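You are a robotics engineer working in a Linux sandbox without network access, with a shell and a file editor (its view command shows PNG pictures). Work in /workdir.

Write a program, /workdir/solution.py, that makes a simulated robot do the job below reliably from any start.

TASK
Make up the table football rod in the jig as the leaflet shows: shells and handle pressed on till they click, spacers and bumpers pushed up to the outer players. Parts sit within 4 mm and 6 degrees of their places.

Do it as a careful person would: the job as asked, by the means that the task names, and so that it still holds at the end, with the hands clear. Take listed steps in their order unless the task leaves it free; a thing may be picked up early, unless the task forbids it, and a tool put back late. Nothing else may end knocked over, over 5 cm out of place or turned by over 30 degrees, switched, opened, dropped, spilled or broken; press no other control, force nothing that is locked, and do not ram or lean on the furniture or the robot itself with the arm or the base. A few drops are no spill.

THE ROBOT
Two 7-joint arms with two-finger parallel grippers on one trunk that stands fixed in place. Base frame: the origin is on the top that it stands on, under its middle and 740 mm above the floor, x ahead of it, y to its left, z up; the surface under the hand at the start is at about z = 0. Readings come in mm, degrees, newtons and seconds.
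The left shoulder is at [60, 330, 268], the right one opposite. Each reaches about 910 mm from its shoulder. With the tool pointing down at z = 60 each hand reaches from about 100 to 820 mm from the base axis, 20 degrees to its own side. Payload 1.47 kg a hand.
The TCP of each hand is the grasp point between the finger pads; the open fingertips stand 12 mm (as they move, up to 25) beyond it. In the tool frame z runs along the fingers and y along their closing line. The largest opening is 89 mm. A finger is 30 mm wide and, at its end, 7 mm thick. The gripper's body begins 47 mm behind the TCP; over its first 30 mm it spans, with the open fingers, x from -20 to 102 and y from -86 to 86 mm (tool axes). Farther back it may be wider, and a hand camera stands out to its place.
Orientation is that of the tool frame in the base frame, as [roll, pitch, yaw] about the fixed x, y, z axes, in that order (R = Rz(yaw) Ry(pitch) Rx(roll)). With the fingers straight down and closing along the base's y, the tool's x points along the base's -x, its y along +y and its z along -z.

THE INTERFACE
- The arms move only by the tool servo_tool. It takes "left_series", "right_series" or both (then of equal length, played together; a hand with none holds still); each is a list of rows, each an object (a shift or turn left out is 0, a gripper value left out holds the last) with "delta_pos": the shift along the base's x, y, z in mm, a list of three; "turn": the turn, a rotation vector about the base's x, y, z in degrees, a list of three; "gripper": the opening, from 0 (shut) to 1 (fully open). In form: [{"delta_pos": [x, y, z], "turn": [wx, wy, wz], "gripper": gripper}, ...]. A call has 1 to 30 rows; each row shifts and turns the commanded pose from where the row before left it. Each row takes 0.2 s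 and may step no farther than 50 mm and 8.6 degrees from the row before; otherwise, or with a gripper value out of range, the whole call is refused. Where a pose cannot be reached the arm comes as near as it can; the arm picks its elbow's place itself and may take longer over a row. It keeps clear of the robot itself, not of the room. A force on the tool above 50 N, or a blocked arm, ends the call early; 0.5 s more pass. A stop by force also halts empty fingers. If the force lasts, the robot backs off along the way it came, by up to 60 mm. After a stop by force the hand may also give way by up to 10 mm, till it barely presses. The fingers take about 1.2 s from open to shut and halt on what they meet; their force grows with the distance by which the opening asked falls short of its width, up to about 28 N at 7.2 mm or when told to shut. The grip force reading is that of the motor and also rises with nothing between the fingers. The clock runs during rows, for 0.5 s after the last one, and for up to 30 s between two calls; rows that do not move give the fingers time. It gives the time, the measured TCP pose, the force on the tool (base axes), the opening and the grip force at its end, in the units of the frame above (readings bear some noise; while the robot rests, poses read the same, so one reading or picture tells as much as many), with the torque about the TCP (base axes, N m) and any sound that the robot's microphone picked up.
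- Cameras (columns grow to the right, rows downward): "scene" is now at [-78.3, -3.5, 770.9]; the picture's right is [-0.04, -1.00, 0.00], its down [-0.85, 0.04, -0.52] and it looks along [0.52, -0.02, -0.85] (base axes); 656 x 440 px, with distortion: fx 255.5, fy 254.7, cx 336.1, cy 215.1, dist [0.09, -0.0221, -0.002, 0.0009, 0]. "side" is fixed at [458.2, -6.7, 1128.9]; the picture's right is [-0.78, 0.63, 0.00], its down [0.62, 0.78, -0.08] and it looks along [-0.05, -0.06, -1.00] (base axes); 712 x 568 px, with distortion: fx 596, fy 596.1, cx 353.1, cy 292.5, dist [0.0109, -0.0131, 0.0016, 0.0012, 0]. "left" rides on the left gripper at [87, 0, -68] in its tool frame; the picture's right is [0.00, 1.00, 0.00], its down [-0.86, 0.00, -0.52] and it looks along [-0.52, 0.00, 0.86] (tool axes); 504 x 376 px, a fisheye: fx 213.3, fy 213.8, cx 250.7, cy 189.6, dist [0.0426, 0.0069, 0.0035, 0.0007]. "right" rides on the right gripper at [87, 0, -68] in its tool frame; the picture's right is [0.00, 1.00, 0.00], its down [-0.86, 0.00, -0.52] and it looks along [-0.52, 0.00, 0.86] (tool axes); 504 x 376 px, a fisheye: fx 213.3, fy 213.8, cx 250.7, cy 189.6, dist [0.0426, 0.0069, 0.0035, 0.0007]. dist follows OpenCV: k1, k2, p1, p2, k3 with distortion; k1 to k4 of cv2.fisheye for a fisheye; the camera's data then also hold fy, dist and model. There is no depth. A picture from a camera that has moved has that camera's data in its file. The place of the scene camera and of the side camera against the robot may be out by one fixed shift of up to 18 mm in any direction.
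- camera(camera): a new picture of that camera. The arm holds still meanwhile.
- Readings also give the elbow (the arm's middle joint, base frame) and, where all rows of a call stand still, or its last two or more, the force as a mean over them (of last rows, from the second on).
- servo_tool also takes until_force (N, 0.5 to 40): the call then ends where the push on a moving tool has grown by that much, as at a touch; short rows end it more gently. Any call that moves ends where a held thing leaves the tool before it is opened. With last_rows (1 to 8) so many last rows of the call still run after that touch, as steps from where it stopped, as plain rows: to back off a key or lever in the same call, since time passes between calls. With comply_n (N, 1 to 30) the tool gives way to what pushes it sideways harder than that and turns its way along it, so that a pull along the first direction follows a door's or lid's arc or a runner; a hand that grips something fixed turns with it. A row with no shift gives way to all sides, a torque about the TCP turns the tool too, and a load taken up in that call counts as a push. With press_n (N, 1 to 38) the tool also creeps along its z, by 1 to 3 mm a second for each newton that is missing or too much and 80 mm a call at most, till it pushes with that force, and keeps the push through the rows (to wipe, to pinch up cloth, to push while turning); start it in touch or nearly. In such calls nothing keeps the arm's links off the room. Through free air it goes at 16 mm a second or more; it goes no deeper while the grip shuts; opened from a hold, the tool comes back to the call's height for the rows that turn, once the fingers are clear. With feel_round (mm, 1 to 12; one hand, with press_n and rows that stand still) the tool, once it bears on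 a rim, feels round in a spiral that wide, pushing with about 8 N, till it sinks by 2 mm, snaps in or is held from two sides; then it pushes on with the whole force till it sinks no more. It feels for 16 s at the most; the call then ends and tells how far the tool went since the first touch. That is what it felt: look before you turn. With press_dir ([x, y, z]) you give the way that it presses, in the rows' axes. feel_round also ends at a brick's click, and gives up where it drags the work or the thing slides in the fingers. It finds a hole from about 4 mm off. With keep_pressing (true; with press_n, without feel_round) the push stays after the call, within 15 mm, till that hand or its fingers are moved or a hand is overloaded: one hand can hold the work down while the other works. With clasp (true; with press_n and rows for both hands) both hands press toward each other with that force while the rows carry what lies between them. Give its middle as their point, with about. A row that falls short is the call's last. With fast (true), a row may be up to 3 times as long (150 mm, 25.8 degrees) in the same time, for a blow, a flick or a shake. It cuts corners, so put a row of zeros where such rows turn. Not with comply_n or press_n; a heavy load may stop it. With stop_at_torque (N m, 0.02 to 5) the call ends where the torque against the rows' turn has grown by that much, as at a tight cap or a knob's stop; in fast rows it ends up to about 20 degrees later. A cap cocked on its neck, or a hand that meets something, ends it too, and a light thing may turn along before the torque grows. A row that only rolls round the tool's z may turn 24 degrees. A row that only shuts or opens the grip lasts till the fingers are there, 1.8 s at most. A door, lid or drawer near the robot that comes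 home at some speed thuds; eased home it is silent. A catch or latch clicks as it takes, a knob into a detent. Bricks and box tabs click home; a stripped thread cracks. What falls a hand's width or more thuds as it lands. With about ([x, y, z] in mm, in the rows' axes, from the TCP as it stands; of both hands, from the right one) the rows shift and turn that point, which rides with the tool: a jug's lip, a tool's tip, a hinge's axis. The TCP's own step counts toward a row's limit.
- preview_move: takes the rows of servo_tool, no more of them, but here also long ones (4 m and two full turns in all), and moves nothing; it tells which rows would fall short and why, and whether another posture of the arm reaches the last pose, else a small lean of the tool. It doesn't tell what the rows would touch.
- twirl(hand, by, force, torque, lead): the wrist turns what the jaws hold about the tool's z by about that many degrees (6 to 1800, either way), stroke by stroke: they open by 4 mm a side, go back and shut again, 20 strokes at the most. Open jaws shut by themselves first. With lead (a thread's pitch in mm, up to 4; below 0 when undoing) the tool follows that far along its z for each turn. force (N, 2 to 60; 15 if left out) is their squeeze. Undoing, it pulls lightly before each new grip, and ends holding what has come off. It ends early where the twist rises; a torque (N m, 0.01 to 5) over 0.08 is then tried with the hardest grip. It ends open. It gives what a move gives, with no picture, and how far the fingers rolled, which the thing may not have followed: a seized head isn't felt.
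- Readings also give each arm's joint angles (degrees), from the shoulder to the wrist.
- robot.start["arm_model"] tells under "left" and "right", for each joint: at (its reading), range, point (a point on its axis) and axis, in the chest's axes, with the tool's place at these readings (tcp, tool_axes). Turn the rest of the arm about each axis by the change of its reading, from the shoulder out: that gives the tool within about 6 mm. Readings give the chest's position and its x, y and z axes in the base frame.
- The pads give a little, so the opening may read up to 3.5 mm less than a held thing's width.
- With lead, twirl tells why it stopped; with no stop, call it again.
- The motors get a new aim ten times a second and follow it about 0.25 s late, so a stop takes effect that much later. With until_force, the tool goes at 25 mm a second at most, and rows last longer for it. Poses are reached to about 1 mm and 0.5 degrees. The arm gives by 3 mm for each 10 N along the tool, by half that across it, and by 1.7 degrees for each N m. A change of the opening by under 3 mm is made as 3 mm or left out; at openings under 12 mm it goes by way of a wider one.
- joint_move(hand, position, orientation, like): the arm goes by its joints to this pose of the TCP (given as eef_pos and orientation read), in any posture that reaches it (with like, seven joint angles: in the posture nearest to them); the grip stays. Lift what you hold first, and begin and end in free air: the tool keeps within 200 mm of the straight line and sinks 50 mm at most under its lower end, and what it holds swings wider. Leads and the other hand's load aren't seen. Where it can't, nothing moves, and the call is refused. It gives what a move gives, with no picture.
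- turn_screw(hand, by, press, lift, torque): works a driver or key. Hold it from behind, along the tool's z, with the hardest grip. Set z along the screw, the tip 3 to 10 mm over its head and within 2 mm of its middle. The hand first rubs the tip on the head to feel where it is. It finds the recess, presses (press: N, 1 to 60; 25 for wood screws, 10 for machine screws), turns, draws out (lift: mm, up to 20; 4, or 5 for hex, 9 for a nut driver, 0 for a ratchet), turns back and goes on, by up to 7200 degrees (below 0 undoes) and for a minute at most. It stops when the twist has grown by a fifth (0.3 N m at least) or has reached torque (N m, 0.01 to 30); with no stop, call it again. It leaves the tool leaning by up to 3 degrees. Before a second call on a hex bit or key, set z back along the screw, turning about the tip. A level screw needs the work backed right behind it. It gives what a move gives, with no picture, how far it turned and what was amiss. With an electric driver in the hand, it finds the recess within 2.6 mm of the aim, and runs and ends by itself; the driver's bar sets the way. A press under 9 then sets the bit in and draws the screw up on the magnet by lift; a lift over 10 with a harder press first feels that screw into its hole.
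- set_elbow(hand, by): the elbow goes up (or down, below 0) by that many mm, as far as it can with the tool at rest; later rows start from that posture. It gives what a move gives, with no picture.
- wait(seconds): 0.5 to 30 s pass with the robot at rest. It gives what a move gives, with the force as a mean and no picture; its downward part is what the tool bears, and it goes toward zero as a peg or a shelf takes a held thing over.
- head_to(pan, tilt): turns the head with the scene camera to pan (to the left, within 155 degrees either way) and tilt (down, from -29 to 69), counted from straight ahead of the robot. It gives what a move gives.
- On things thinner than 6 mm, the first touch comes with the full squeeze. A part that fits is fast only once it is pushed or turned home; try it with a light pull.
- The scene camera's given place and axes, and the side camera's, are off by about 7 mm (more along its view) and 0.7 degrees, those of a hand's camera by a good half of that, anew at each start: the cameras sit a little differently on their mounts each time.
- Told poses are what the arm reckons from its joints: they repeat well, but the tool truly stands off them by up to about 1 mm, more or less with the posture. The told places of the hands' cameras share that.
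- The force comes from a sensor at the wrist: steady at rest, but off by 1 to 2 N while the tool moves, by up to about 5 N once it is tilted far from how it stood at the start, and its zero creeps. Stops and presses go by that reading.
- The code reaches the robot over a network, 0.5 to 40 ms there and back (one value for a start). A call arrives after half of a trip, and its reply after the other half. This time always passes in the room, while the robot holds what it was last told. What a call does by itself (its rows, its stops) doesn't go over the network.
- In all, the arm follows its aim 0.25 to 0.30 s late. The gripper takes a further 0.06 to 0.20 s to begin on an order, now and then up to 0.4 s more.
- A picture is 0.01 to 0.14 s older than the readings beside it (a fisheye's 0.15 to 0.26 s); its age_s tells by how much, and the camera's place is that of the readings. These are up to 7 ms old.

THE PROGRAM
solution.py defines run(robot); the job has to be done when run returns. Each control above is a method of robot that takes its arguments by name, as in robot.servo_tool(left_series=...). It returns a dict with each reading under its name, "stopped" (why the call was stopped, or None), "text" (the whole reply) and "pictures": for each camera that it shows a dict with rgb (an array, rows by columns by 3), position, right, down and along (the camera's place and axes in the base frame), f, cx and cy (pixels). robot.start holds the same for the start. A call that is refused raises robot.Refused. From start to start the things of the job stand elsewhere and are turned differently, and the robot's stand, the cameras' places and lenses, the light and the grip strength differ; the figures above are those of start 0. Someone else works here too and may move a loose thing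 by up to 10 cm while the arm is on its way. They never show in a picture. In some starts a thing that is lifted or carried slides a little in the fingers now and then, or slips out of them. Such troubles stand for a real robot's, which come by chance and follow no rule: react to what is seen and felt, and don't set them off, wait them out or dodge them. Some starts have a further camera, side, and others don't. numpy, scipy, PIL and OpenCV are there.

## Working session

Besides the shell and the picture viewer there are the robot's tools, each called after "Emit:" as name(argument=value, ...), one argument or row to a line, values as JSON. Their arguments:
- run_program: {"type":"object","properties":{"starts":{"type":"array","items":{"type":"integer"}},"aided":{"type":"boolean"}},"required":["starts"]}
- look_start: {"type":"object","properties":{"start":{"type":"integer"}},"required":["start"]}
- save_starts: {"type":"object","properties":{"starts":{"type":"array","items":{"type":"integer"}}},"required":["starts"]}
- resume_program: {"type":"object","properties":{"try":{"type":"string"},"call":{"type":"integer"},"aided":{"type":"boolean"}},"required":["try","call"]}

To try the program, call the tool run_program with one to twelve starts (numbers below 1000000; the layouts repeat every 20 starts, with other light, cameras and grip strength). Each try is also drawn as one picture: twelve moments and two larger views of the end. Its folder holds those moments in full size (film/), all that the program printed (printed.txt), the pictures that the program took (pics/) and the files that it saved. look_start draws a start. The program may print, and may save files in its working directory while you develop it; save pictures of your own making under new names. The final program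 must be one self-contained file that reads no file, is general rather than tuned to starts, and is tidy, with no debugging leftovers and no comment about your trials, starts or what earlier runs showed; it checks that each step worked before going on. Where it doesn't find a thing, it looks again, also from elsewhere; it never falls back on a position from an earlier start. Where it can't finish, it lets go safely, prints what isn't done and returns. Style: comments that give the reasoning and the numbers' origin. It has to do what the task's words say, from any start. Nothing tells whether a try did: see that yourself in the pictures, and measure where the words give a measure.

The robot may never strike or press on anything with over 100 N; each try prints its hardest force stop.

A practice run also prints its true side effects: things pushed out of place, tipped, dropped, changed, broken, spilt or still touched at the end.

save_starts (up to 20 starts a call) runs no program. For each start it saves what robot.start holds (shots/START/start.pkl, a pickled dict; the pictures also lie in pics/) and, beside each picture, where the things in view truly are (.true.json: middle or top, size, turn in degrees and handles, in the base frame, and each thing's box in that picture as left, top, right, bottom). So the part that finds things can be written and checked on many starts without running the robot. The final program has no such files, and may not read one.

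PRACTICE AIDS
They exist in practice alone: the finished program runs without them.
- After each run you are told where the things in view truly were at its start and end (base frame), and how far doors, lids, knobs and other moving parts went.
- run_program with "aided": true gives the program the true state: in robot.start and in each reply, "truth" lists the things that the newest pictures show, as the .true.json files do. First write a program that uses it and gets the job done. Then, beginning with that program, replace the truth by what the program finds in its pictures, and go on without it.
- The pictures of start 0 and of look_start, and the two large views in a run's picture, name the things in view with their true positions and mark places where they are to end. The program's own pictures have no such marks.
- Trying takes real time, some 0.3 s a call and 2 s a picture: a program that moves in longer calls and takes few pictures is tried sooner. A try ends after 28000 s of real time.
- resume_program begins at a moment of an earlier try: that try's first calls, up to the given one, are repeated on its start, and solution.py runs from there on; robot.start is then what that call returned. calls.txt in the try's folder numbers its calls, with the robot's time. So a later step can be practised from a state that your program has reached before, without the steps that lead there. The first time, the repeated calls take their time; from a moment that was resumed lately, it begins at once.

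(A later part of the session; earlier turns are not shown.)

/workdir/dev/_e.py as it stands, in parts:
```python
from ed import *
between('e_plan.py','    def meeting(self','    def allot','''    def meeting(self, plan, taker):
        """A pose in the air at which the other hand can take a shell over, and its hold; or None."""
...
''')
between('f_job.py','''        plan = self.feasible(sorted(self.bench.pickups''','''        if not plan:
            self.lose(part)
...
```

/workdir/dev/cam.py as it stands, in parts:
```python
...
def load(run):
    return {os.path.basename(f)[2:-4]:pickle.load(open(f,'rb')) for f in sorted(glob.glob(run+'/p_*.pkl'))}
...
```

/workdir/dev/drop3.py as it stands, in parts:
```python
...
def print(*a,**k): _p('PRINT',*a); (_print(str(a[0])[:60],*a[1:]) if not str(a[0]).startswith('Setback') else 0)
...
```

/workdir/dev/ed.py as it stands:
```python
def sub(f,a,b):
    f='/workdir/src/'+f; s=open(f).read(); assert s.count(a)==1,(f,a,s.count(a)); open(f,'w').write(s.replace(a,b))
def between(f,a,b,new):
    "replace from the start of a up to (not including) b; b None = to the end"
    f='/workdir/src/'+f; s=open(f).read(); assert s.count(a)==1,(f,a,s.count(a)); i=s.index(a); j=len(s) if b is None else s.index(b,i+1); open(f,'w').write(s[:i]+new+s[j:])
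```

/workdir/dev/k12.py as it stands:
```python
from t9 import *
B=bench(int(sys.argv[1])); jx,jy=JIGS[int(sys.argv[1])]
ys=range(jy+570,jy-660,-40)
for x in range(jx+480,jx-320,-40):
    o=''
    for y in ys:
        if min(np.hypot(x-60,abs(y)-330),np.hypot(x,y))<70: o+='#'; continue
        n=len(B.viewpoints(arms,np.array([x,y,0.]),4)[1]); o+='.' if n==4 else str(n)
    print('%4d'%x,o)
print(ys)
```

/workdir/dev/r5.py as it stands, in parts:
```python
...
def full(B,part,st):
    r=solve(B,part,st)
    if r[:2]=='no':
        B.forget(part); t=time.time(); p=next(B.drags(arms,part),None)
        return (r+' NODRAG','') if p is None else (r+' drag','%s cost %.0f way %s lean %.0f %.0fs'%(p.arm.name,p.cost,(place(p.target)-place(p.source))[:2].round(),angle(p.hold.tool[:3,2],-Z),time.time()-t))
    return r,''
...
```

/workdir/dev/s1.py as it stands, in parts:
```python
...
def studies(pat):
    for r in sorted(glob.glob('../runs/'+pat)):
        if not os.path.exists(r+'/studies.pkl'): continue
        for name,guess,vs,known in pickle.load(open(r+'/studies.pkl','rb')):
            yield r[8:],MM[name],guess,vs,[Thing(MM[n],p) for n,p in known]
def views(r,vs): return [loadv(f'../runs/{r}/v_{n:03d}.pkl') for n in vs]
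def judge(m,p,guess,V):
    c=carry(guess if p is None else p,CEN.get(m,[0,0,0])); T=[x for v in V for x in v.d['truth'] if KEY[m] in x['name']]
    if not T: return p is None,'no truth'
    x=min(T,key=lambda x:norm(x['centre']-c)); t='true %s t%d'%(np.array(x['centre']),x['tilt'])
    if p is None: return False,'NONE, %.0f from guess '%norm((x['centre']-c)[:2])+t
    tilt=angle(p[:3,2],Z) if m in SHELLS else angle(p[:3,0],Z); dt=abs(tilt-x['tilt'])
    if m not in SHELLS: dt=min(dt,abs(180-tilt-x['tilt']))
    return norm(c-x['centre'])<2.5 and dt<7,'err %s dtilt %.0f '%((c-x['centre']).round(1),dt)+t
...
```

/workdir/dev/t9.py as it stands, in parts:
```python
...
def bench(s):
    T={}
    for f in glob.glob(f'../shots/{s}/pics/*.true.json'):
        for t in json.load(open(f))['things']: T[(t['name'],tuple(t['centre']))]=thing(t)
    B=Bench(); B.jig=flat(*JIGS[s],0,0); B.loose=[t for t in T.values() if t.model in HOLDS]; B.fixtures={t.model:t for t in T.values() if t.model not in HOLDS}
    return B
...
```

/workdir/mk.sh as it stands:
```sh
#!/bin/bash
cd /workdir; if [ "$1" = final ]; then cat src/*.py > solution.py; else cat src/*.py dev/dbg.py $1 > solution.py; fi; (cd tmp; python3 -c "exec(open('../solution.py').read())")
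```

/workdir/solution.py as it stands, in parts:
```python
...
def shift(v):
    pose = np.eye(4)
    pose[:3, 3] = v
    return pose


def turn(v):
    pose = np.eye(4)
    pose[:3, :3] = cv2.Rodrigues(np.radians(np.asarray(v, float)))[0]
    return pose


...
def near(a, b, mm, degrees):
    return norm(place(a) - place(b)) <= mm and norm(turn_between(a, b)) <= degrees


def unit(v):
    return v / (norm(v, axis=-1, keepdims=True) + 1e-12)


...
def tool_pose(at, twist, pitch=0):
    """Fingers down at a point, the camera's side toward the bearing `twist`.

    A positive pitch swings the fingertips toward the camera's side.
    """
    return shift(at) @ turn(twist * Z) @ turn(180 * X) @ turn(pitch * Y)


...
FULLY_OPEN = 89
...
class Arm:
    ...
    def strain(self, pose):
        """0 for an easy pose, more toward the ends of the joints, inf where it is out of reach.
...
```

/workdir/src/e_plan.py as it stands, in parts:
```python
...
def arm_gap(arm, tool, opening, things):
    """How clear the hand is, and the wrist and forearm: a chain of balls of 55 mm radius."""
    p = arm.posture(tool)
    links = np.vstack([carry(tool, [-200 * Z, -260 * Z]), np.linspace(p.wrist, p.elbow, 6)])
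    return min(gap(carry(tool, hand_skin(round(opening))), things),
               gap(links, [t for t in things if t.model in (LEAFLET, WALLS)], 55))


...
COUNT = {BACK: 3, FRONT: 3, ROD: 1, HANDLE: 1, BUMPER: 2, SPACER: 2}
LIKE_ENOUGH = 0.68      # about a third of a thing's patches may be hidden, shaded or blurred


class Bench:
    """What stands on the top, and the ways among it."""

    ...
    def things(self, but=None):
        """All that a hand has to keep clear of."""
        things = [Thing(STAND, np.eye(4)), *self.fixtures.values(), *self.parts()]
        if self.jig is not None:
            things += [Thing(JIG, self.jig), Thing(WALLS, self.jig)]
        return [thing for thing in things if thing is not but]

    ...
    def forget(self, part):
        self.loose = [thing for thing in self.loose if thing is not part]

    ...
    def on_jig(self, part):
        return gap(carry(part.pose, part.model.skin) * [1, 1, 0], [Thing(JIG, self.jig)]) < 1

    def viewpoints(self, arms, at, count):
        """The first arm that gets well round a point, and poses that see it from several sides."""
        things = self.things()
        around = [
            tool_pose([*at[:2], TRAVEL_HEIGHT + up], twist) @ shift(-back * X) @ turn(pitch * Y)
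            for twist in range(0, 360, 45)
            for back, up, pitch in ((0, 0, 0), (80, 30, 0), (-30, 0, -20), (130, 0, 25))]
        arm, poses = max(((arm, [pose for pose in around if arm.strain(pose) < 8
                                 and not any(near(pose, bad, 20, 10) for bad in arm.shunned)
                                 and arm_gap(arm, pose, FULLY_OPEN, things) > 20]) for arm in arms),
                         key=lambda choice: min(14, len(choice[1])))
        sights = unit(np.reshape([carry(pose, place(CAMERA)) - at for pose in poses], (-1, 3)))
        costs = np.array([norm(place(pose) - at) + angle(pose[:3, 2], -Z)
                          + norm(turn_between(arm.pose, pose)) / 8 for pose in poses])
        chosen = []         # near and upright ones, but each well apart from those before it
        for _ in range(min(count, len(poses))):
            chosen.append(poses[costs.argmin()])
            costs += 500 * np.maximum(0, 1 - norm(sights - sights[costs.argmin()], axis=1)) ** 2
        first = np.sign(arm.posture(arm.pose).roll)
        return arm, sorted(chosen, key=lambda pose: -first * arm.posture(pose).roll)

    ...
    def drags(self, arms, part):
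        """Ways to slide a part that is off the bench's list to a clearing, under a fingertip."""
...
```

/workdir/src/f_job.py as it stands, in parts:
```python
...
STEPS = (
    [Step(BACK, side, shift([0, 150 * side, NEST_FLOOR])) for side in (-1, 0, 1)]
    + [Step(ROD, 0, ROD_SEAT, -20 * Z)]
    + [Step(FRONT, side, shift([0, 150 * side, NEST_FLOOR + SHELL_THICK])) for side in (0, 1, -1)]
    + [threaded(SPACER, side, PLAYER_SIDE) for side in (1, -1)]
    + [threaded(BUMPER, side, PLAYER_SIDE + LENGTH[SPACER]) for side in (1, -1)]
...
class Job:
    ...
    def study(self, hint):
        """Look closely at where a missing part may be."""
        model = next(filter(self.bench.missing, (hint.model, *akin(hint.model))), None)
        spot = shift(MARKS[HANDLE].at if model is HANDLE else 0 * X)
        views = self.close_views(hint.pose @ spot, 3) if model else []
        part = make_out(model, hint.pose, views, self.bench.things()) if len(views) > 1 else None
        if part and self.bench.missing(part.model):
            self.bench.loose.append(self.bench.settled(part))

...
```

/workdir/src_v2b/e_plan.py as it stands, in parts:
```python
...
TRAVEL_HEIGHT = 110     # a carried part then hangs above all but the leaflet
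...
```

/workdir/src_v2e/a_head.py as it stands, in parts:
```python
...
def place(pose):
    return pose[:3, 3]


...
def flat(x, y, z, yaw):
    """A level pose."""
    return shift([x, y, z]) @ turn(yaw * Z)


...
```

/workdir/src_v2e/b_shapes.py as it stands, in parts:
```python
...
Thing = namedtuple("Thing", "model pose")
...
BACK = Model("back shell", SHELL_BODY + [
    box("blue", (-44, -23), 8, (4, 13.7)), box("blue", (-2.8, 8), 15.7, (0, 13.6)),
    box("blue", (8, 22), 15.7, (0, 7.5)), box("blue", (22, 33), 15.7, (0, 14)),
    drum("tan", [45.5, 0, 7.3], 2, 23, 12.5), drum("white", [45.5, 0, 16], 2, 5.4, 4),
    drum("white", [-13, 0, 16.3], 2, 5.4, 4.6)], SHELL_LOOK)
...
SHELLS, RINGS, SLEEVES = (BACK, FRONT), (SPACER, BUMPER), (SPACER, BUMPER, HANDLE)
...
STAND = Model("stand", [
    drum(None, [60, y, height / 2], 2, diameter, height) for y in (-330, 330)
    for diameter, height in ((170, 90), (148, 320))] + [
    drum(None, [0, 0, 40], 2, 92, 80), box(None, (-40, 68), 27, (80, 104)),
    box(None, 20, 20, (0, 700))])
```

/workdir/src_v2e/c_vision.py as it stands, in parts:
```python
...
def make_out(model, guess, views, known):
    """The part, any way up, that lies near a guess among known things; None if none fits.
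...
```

```bash
cd /workdir/dev && python3 - <<'EOF'
from ed import *
between('e_plan.py','''        things = self.things()
        around = [''','        sights = unit(','''        def usable(arm, pose):
            return (arm.strain(pose) < 8 and not any(near(pose, bad, 20, 10) for bad in arm.shunned)
                    and arm_gap(arm, pose, FULLY_OPEN, self.things()) > 20)

        for lookouts in (NEAR_LOOKOUTS, NEAR_LOOKOUTS + FAR_LOOKOUTS):
            around = [
                tool_pose([*at[:2], TRAVEL_HEIGHT + up], twist) @ shift(-back * X) @ turn(pitch * Y)
                for twist in range(0, 360, 45) for back, up, pitch in lookouts]
            arm, poses = max(((arm, [pose for pose in around if usable(arm, pose)]) for arm in arms),
                             key=lambda choice: min(14, len(choice[1])))
            if len(poses) > count:
                break
''')
sub('e_plan.py','''hidden, shaded or blurred
''','''hidden, shaded or blurred
# Where a hand can stand to have a point in its picture: how far back, how far up, and its pitch.
NEAR_LOOKOUTS = [(0, 0, 0), (80, 30, 0), (-30, 0, -20), (130, 0, 25)]
FAR_LOOKOUTS = [(-80, 40, -10), (-140, 50, -20), (200, 40, 35)]
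''')
EOF
cd .. && ./mk.sh && awk 'length>100' solution.py | grep -v "_p(\|_pk\|;" | head -5; cd dev; python3 k12.py 14; cat t10.py
```

```text
            arm, poses = max(((arm, [pose for pose in around if usable(arm, pose)]) for arm in arms),
_KEY={BACK:'back',FRONT:'front',ROD:'steel',BATTEN:'batten',REST:'rest',LEAFLET:'leaf',SPACER:'spacer',BUMPER:'bumper',HANDLE:'handle'}
    c=carry(p,{ROD:[-32.5,0,0],LEAFLET:[96.5,0,133],BACK:[0,0,9.5],FRONT:[0,0,7.2],BATTEN:[0,0,6],REST:[0,0,16]}.get(m,[0,0,0]))
    d=dict(pic=r['pictures'][self.name],pose=self.pose,opening=self.opening,mount=self.mount.copy(),truth=r.get('truth'),hand=self.name,joints=self.joints,clock=self.reply['clock'],jig=self.jig,load=self.load and (self.load.model.name,self.load.pose.copy()),call=_calls[0])
    if _sys._getframe(1).f_code.co_name=='swing': _print(_calls[0],self.name,*q,*self.joints,round(norm(reply[self.name+'_elbow']-self.posture(self.pose).elbow)),file=_jm,flush=True)
 720 ..........322211111123..3......
 680 .............32223323..........
 640 ...............................
 600 ...............................
 560 ...............................
 520 ...............................
 480 ...............................
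 440 ...............................
 400 ...............................
 360 ...............................
 320 ...............................
 280 ...............................
 240 ...............................
 200 ...............................
 160 ...............................
 120 ......##..............##.......
  80 .....###..............###......
  40 .....###3.....##.....3###......
   0 .....3##.....####.....##2.....3
 -40 ......21.22.33##33.223122.....2
range(580, -650, -40)
from r5 import *
for yaw in (69,0,140,-100):
  for roll in (-158,160):
    B=bench(12); B.forget([t for t in B.loose if t.model is BACK and t.pose[0,3]<200][0]); part=Thing(BACK,flat(283.5,297.4,17.7,yaw)@turn(roll*X)); B.loose.append(part)
    P=cheapest_first(B.pickups(arms,part,OVERTURNED)); print(full(B,part,STEPS[0]),len(P),P[0].cost,P[0].hold.width)
```

```bash
cd /workdir/dev && python3 - <<'EOF'
from ed import *
sub('e_plan.py','''            arm, poses = max(((arm, [pose for pose in around if usable(arm, pose)]) for arm in arms),
                             key=lambda choice: min(14, len(choice[1])))
''','''            choices = [(arm, [pose for pose in around if usable(arm, pose)]) for arm in arms]
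            arm, poses = max(choices, key=lambda choice: min(14, len(choice[1])))
''')
EOF
cd .. && ./mk.sh && cd dev && cat > t11.py <<'EOF'
from r5 import *
B=bench(14); B.forget([t for t in B.loose if t.model is BACK and t.pose[0,3]<200][0]); part=Thing(BACK,flat(142,338,0,-61)); B.loose.append(part)
print(full(B,part,STEPS[0]))
B.forget(part)
for p in islice(B.drags(arms,part),3): print(p.arm.name,p.cost,place(p.source),place(p.target)-place(p.source))
a,P=B.viewpoints(arms,place(part.pose),3); print(a.name,[place(p).round() for p in P])
EOF
python3 t11.py; grep -n "" ../runs/034_start94/calls.txt | sed -n 183,186p
```

```text
('no pick drag', 'left cost 135 way [65. -1.] lean 25 10s')
left 134.95184053071378 [164. 298.  18.] [64.99 -1.13  0.  ]
left 134.9518405307138 [164. 298.  18.] [64.99 -1.13  0.  ]
left 136.59867709267127 [164. 298.  18.] [64.99 -1.13  0.  ]
left [array([142., 478., 160.]), array([222., 338., 150.]), array([142., 198., 160.])]
183:183 316.2 s servo_tool
184:184 317.8 s servo_tool
185:185 319.1 s servo_tool
186:186 322.0 s servo_tool
```

```bash
cd /workdir && cat > dev/colx.py <<'EOF'

_su=Job.set_up
def _set_up(self,x):
    _su(self,x); B=self.bench
    B.loose=[t for t in B.loose if not (t.model in SHELLS and (B.on_jig(t) or t.pose[0,3]<160))]
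    for s in STEPS[:2]: B.placed[s]=Thing(BACK,B.jig@s.seat)
    del STEPS[3:]
Job.set_up=_set_up
_un=Job.unplaced
Job.unplaced=lambda self,m:_un(self,m) or [STEPS[0]]
EOF
./mk.sh dev/colx.py
```

```text
(no output)
```

Emit:
resume_program(
  try="034_start94",
  call=186,
  aided=true,
)

```text
start 94: the program ran to its end; ended at 4452 s after 1905 calls; force stops 0; side effects: none; picture: runs/037_start94/film.png
truly, at the start (base frame, mm): player back shell middle [184.0, 418.0, 10.0], turned 67.0 degrees; player back shell middle [443.0, 444.0, 10.0], turned 79.0 degrees; player back shell middle [515.0, 296.0, 10.0], turned -86.0 degrees; steel rod middle [371.0, -13.0, 30.0], turned 5.0 degrees; nylon spacer middle [460.0, 122.0, 22.0], turned 90.0 degrees; rubber bumper middle [460.0, 67.0, 25.0], turned 90.0 degrees; nylon spacer middle [462.0, -153.0, 22.0], turned 90.0 degrees; rubber bumper middle [462.0, -208.0, 25.0], turned 90.0 degrees; player front shell middle [330.0, -345.0, 7.0], turned 97.0 degrees; player front shell middle [383.0, -418.0, 7.0], turned -92.0 degrees; player front shell middle [502.0, -454.0, 7.0], turned -2.0 degrees; rod handle middle [461.0, -46.0, 27.0], turned -90.0 degrees; rod rest middle [372.0, -11.0, 16.0], turned -85.0 degrees; leaflet middle [618.0, -29.0, 133.0], turned -94.0 degrees; grooved batten middle [461.0, -43.0, 6.0], turned -90.0 degrees
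truly, at the end (base frame, mm): player back shell middle [142.0, 338.0, 10.0], turned -151.0 degrees; player back shell middle [240.0, 10.0, 34.0], turned -90.0 degrees; player back shell middle [240.0, -140.0, 34.0], turned -90.0 degrees; steel rod middle [371.0, -13.0, 30.0], turned 5.0 degrees; nylon spacer middle [460.0, 122.0, 22.0], turned 90.0 degrees; rubber bumper middle [460.0, 67.0, 25.0], turned 90.0 degrees; nylon spacer middle [462.0, -153.0, 22.0], turned 90.0 degrees; rubber bumper middle [462.0, -208.0, 25.0], turned 90.0 degrees; player front shell middle [330.0, -345.0, 7.0], turned 97.0 degrees; player front shell middle [383.0, -418.0, 7.0], turned -92.0 degrees; player front shell middle [502.0, -454.0, 7.0], turned -2.0 degrees; rod handle middle [461.0, -46.0, 27.0], turned -90.0 degrees
Setback: a back shell is not to be found.
Setback: a back shell is not to be found.
Setback: a back shell is not to be found.
Setback: a back shell is not to be found.
Setback: a back shell is not to be found.
Setback: a back shell is not to be found.
Setback: a back shell is not to be found.
Setback: a back shell is not to be found.
Setback: a back shell is not to be found.
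Setback: a back shell is not to be found.
Setback: a back shell is not to be found.
Setback: a back shell is not to be found.
Setback: a back shell is not to be found.
Setback: a back shell is not to be found.
Setback: a back shell is not to be found.
Setback: a back shell is not to be found.
Setback: a back shell is not to be found.
Setback: a back shell is not to be found.
Setback: a back shell is not to be found.
Setback: a back shell is not to be found.
Not done, or not made sure of: the right back shell, the middle back s
```

```bash
cd /workdir; ./lg.sh 037_start94 170 | head -16; sed -n '/^def make_out/,/^def [a-l]/p' src/c_vision.py
```

```text
c71 seen lea bat rod fr[501 -454]/89:1.00 fr[331 -344]/-174:0.99 fr[384 -418]/-1:0.99 ba[143 339]/-65:0.85 ba[228 -140]/-0:0.81 ba[230 12]/0:0.75 ba[212 -123]/131:0.51 ba
c77 STUDY handle [22, 23, 24] [460.8 -45.3 26.5] -> ha [462 -46.2 27.2] up [0 0 1] err [1 -0.2 0.2] 0.4 tilt 89
c102 STUDY back [31, 32, 33] [142.6 338.2 0] -> None err [0.6 0.2 -0.5] -2.4 tilt 0
c111 STUDY back [34, 35, 36] [211.1 -123.4 0] -> None err [-28.9 16.6 -24.5] -49.6 tilt 0
c111 seen lea bat rod ba[143 338]/-63:0.84 ba[211 -123]/130:0.54 ba[214 30]/136:0.49
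c128 STUDY back [41, 42, 43] [227.1 26 0] -> None err [-12.9 16 -24.5] 27.0 tilt 0
c128 seen lea bat rod ba[227 26]/27:0.58 ba[220 -121]/44:0.52 ba[735 175]/-173:0.42
c146 STUDY back [48, 49, 50] [143.3 338.4 0] -> None err [1.3 0.4 -0.5] -3.6 tilt 0
c154 STUDY back [51, 52, 53] [213.8 24.9 0] -> None err [-26.2 14.9 -24.5] 26.7 tilt 0
c154 seen lea bat rod ba[143 338]/-65:0.76 ba[214 25]/27:0.55 ba[213 -130]/28:0.51
c154 PRINT Setback: a back is not to be found.
c183 STUDY back [60, 61, 62] [143.6 338.3 0] -> None err [1.6 0.3 -0.5] -3.2 tilt 0
c183 seen lea bat rod ba[144 338]/-64:0.86 ba[211 -123]/131:0.51 ba[214 32]/133:0.48
c199 STUDY back [67, 68, 69] [380.4 -399.9 0] -> None err [140.4 -259.9 -24.5] 18.7 tilt 0
c206 STUDY back [70, 71, 72] [227.4 25.5 0] -> None err [-12.6 15.5 -24.5] 26.5 tilt 0
c206 seen lea bat rod ba[380 -400]/19:0.63 ba[227 25]/27:0.60 ba[220 -121]/43:0.51
def make_out(model, guess, views, known):
    """The part, any way up, that lies near a guess among known things; None if none fits.

    A shell comes out as the other kind if it shows that kind's mark.
    """
    def reading(kind, pose, doubt):
        pose, share = fit(kind, pose, views, doubt, (10, 6, 4, 3, 3))
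        evidence = 3 * marked(MARKS[kind], pose, views) if kind in MARKS else 0
        return share + evidence + 0.3 * (kind is model), share, Thing(kind, pose)

    def consider(pose, doubt, odds=1):
        twins = [pose, pose @ MARKS[model].turned_over] if model in MARKS else [pose]
        _, share, part = best(reading(kind, twin, doubt) for kind in akin(model) for twin in twins)
        # No part can reach into the top or into a known thing, nor be the same as one.
        core = carry(part.pose, model.facets[0] - 2 * model.facets[1])
        sunk = np.mean(np.min([distance(m.solids, carry(inv(p), core)) for m, p in known]
                              + [core[:, 2]], 0) < 0)
        if share > 0.45 and presence(part, views) > 0.5 and sunk < 0.1:
            found.append((odds * share * score([part.pose])[0], part))

    # Start from the guess and from each way up that the part can lie, at its best heading.
    found, starts, score = [], [guess], partial(gain, model, views)
    if model is not ROD:
        ways_up = [turn(roll * X) @ shift([-15, 0, -7]) for roll in range(0, 360, 90)]
        at = heart(model, place(guess), views, known)
        for way_up in ways_up if model in SHELLS else [np.eye(4), turn(90 * Y)]:
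            poses = [flat(*at, yaw) @ way_up for yaw in range(0, 360, 10)]
            starts.append(poses[score(poses).argmax()])
    scatter = np.array([1, 1, 1, 3 * (model in SHELLS), *[15 / model.half[0] ** 0.5] * 2])
    for pose in starts:
        for size in (6, 2.5):
            pose, _ = polish(score, pose, size * scatter)
        consider(pose, 2 * scatter)
    if found and model in RINGS:    # a ring's outline tells little of its tilt: favour lying still
        x, y, _ = place(best(found)[1].pose)
        consider(shift([x, y, LENGTH[model] / 2]) @ turn(90 * Y), [0, 2, 2, 0, 0, 0], 1.5)
        for yaw in range(0, 180, 20):
            consider(flat(x, y, model.half[2], yaw), [2, 2, 0, 0, 0, 10], 1.5)
    return best(found)[1] if found else None


def find_screw(view, at, reach):
```

```bash
cd /workdir && ./mk.sh && cd dev && cat s1.py | head -30; python3 - <<'EOF'
from lib import *
I=[]
for n in (31,32,33):
    d=pickle.load(open('../runs/037_start94/v_%03d.pkl'%n,'rb')); I.append(d['pic']['rgb']); print(d['hand'],place(d['pose']),d['mount'].round(1),d['joints'])
cv2.imwrite('../tmp/a.png',np.hstack(I)[...,::-1])
EOF
sed -n '/^def presence/,/^def [a-o]/p;/^def heart/,/^def make/p' ../src/c_vision.py | head -70
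```

```text
# replay the studies of runs against the truth:  s1.py 'glob' [all]
from lib import *
from ds import KEY,CEN
MM={m.name:m for m in (BACK,FRONT,ROD,SPACER,BUMPER,HANDLE,STAND,JIG,WALLS,LEAFLET,BATTEN,REST)}
def studies(pat):
    for r in sorted(glob.glob('../runs/'+pat)):
        if not os.path.exists(r+'/studies.pkl'): continue
        for name,guess,vs,known in pickle.load(open(r+'/studies.pkl','rb')):
            yield r[8:],MM[name],guess,vs,[Thing(MM[n],p) for n,p in known]
def views(r,vs): return [loadv(f'../runs/{r}/v_{n:03d}.pkl') for n in vs]
def judge(m,p,guess,V):
    c=carry(guess if p is None else p,CEN.get(m,[0,0,0])); T=[x for v in V for x in v.d['truth'] if KEY[m] in x['name']]
    if not T: return p is None,'no truth'
    x=min(T,key=lambda x:norm(x['centre']-c)); t='true %s t%d'%(np.array(x['centre']),x['tilt'])
    if p is None: return False,'NONE, %.0f from guess '%norm((x['centre']-c)[:2])+t
    tilt=angle(p[:3,2],Z) if m in SHELLS else angle(p[:3,0],Z); dt=abs(tilt-x['tilt'])
    if m not in SHELLS: dt=min(dt,abs(180-tilt-x['tilt']))
    return norm(c-x['centre'])<2.5 and dt<7,'err %s dtilt %.0f '%((c-x['centre']).round(1),dt)+t
if __name__=='__main__':
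    n=g=0
    for r,m,guess,vs,known in studies(sys.argv[1]):
        V=views(r,vs); t=time.time(); o=make_out(m,guess,V,known); ok,s=judge(*(o or (m,None)),guess,V); n+=1; g+=ok
        if not ok or len(sys.argv)>2: print(r,m.name,vs[0],s)
    print(g,'of',n,'good; %.1f s each'%(time.time()-t))
left [199.2 282.  149.8] [ 1.4 -3.4  4.9  0.  -0.5 -0. ] [14.2, -63.8, 10.6, 172.7, 5.0, 79.7, -28.1]
left [141.7 197.9 160.5] [ 1.4 -3.4  4.9  0.  -0.5 -0. ] [52.1, -49.5, 16.1, 164.9, 2.6, 81.1, -30.0]
left [199.2 394.9 149.7] [ 1.4 -3.4  4.9  0.  -0.5 -0. ] [-19.1, -60.6, -10.0, 171.6, -5.1, 78.1, 23.3]
def presence(thing, views):
    """The share of a thing's coloured surface that the views bear out; 1 if it is out of sight."""
    right, whole = coverage(thing.model, views, [thing.pose])
    return right[0] / whole[0]


def polish(score, pose, scatter, rounds=8):
    """The best pose nearby and its score, by narrowing a cloud of poses onto its best members."""
    noise = np.random.default_rng(0).normal(size=(rounds, 64, 6))
    mean, scatter = np.zeros(6), np.array(scatter, float)
    for draws in noise:
        trials = mean + scatter * draws
        elite = trials[np.argsort(-score([nudged(pose, t) for t in trials]))[:12]]
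        mean, scatter = elite.mean(0), 0.4 * scatter + 0.6 * elite.std(0)
    return nudged(pose, mean), score([nudged(pose, mean)])[0]


def shell_kind(pose, views):
    """A front shell has a white stripe where a back shell has its groove."""
    _, stripe = patch("white", (20, 22), 10, SHELL_THICK)
    white = colours_at(views, carry(pose, stripe))[:, COLOURS.index("white")]
    return FRONT if white.mean() > 0.3 else BACK


class Survey:
    """Pictures of the whole top, searched for a model by sliding its patches over a plan view."""

    CELL = 2.5
    AREA = ((-40, 760), (-860, 860))        # what the arms can reach, and a rim

    def __init__(self, views):
        self.views, self.plans = views, {}
        axes = [np.arange(a, b, self.CELL) for a, b in self.AREA]
        self.ground = np.stack(np.meshgrid(*axes, [0], indexing="ij"), -1)[:, :, 0]

    def distance(self, solids, pose):
        """How far each cell is from solids, at the height of their origin."""
        points = carry(inv(pose), self.ground + (pose[2, 3] + 1) * Z)
        return distance(solids, points.reshape(-1, 3)).reshape(points.shape[:2])

    def find(self, model, z, yaws, most, where=True):
        """Up to so many poses, their origins at height z in given cells, and their likeness."""
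        level = 14 if z + model.probes[:, 2].mean() < 20 else 30
        if level not in self.plans:
            self.plans[level] = np.moveaxis(colours_at(self.views, self.ground + level * Z), -1, 0)
        rim = int(norm(model.probes[:, :2], axis=1).max() / self.CELL) + 1
        plan = np.pad(self.plans[level], ((0, 0), (rim, rim), (rim, rim)), constant_values=0.3)
        rows, columns = self.ground.shape[:2]
        # A patch that must not have its colour counts against a cell where it has.
        weights = np.float32(np.where(model.absent, -model.weight, model.weight))
        peak, peak_yaw = np.full((rows, columns), -1.0), np.zeros((rows, columns))
        for yaw in yaws:
            cells = np.rint(carry(turn(yaw * Z), model.probes) / self.CELL).astype(int) + rim
            score = np.zeros((rows, columns), np.float32)
            for (i, j, _), colour, weight in zip(cells, model.colour, weights):
                score += weight * plan[colour, i:i + rows, j:j + columns]
            peak_yaw[score > peak] = yaw
            peak = np.maximum(peak, score)
        peak, found = np.where(where, peak, -1), []
        while len(found) < most + 2 and peak.max() > 0:
            cell = np.unravel_index(peak.argmax(), peak.shape)
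            pose = shift(self.ground[cell] + z * Z) @ turn(peak_yaw[cell] * Z)
            found.append(polish(partial(likeness, model, self.views), pose,
                                [3, 3, 0, 0, 0, (yaws[1] - yaws[0]) / 2]))
            peak[self.distance(model.solids, pose) < 12] = -1
        return sorted(found, key=lambda hit: -hit[1])[:most]


def find_edges(model, pose, view, reach):
def heart(model, about, views, known):
```

View /workdir/tmp/a.png

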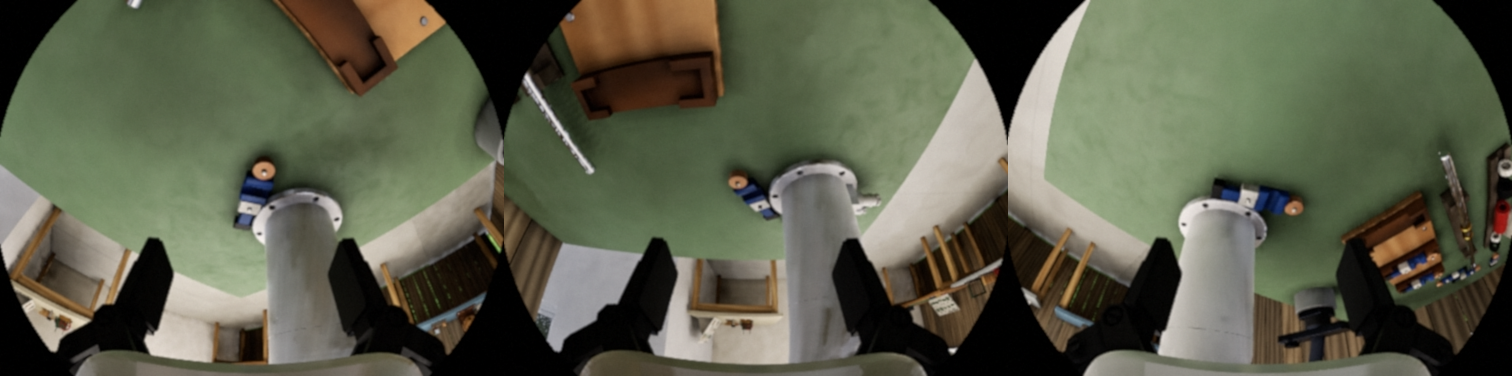

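```bash
cd /workdir/dev && python3 - <<'EOF'
from ed import *
sub('f_job.py','''        part = make_out(model, hint.pose, views, self.bench.things()) if len(views) > 1 else None
''','''        # The stand's model takes in free room; nothing on the stand looks like a shell.
        known = [t for t in self.bench.things() if not (t.model is STAND and model in SHELLS)]
        part = make_out(model, hint.pose, views, known) if len(views) > 1 else None
''')
EOF
cd .. && ./mk.sh; cd dev; python3 - <<'EOF'
from s1 import *
for r,m,guess,vs,known in islice(studies('037_start94'),1,7):
    V=views(r,vs); o=make_out(m,guess,V,[t for t in known if t.model is not STAND]); print(vs,place(guess).round(),judge(*(o or (m,None)),guess,V))
EOF
```

```text
[31, 32, 33] [143. 338.   0.] (np.True_, 'err [-0.8  0.2 -0.5] dtilt 1 true [142. 338.  10.] t0')
[34, 35, 36] [ 211. -123.    0.] (False, 'NONE, 33 from guess true [ 240. -140.   34.] t0')
[41, 42, 43] [227.  26.   0.] (False, 'NONE, 21 from guess true [240.  10.  34.] t0')
[48, 49, 50] [143. 338.   0.] (np.True_, 'err [-0.7  0.4 -0.3] dtilt 1 true [142. 338.  10.] t0')
[51, 52, 53] [214.  25.   0.] (False, 'NONE, 30 from guess true [240.  10.  34.] t0')
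[60, 61, 62] [144. 338.   0.] (np.True_, 'err [-0.2  0.3 -0.3] dtilt 2 true [142. 338.  10.] t0')
```

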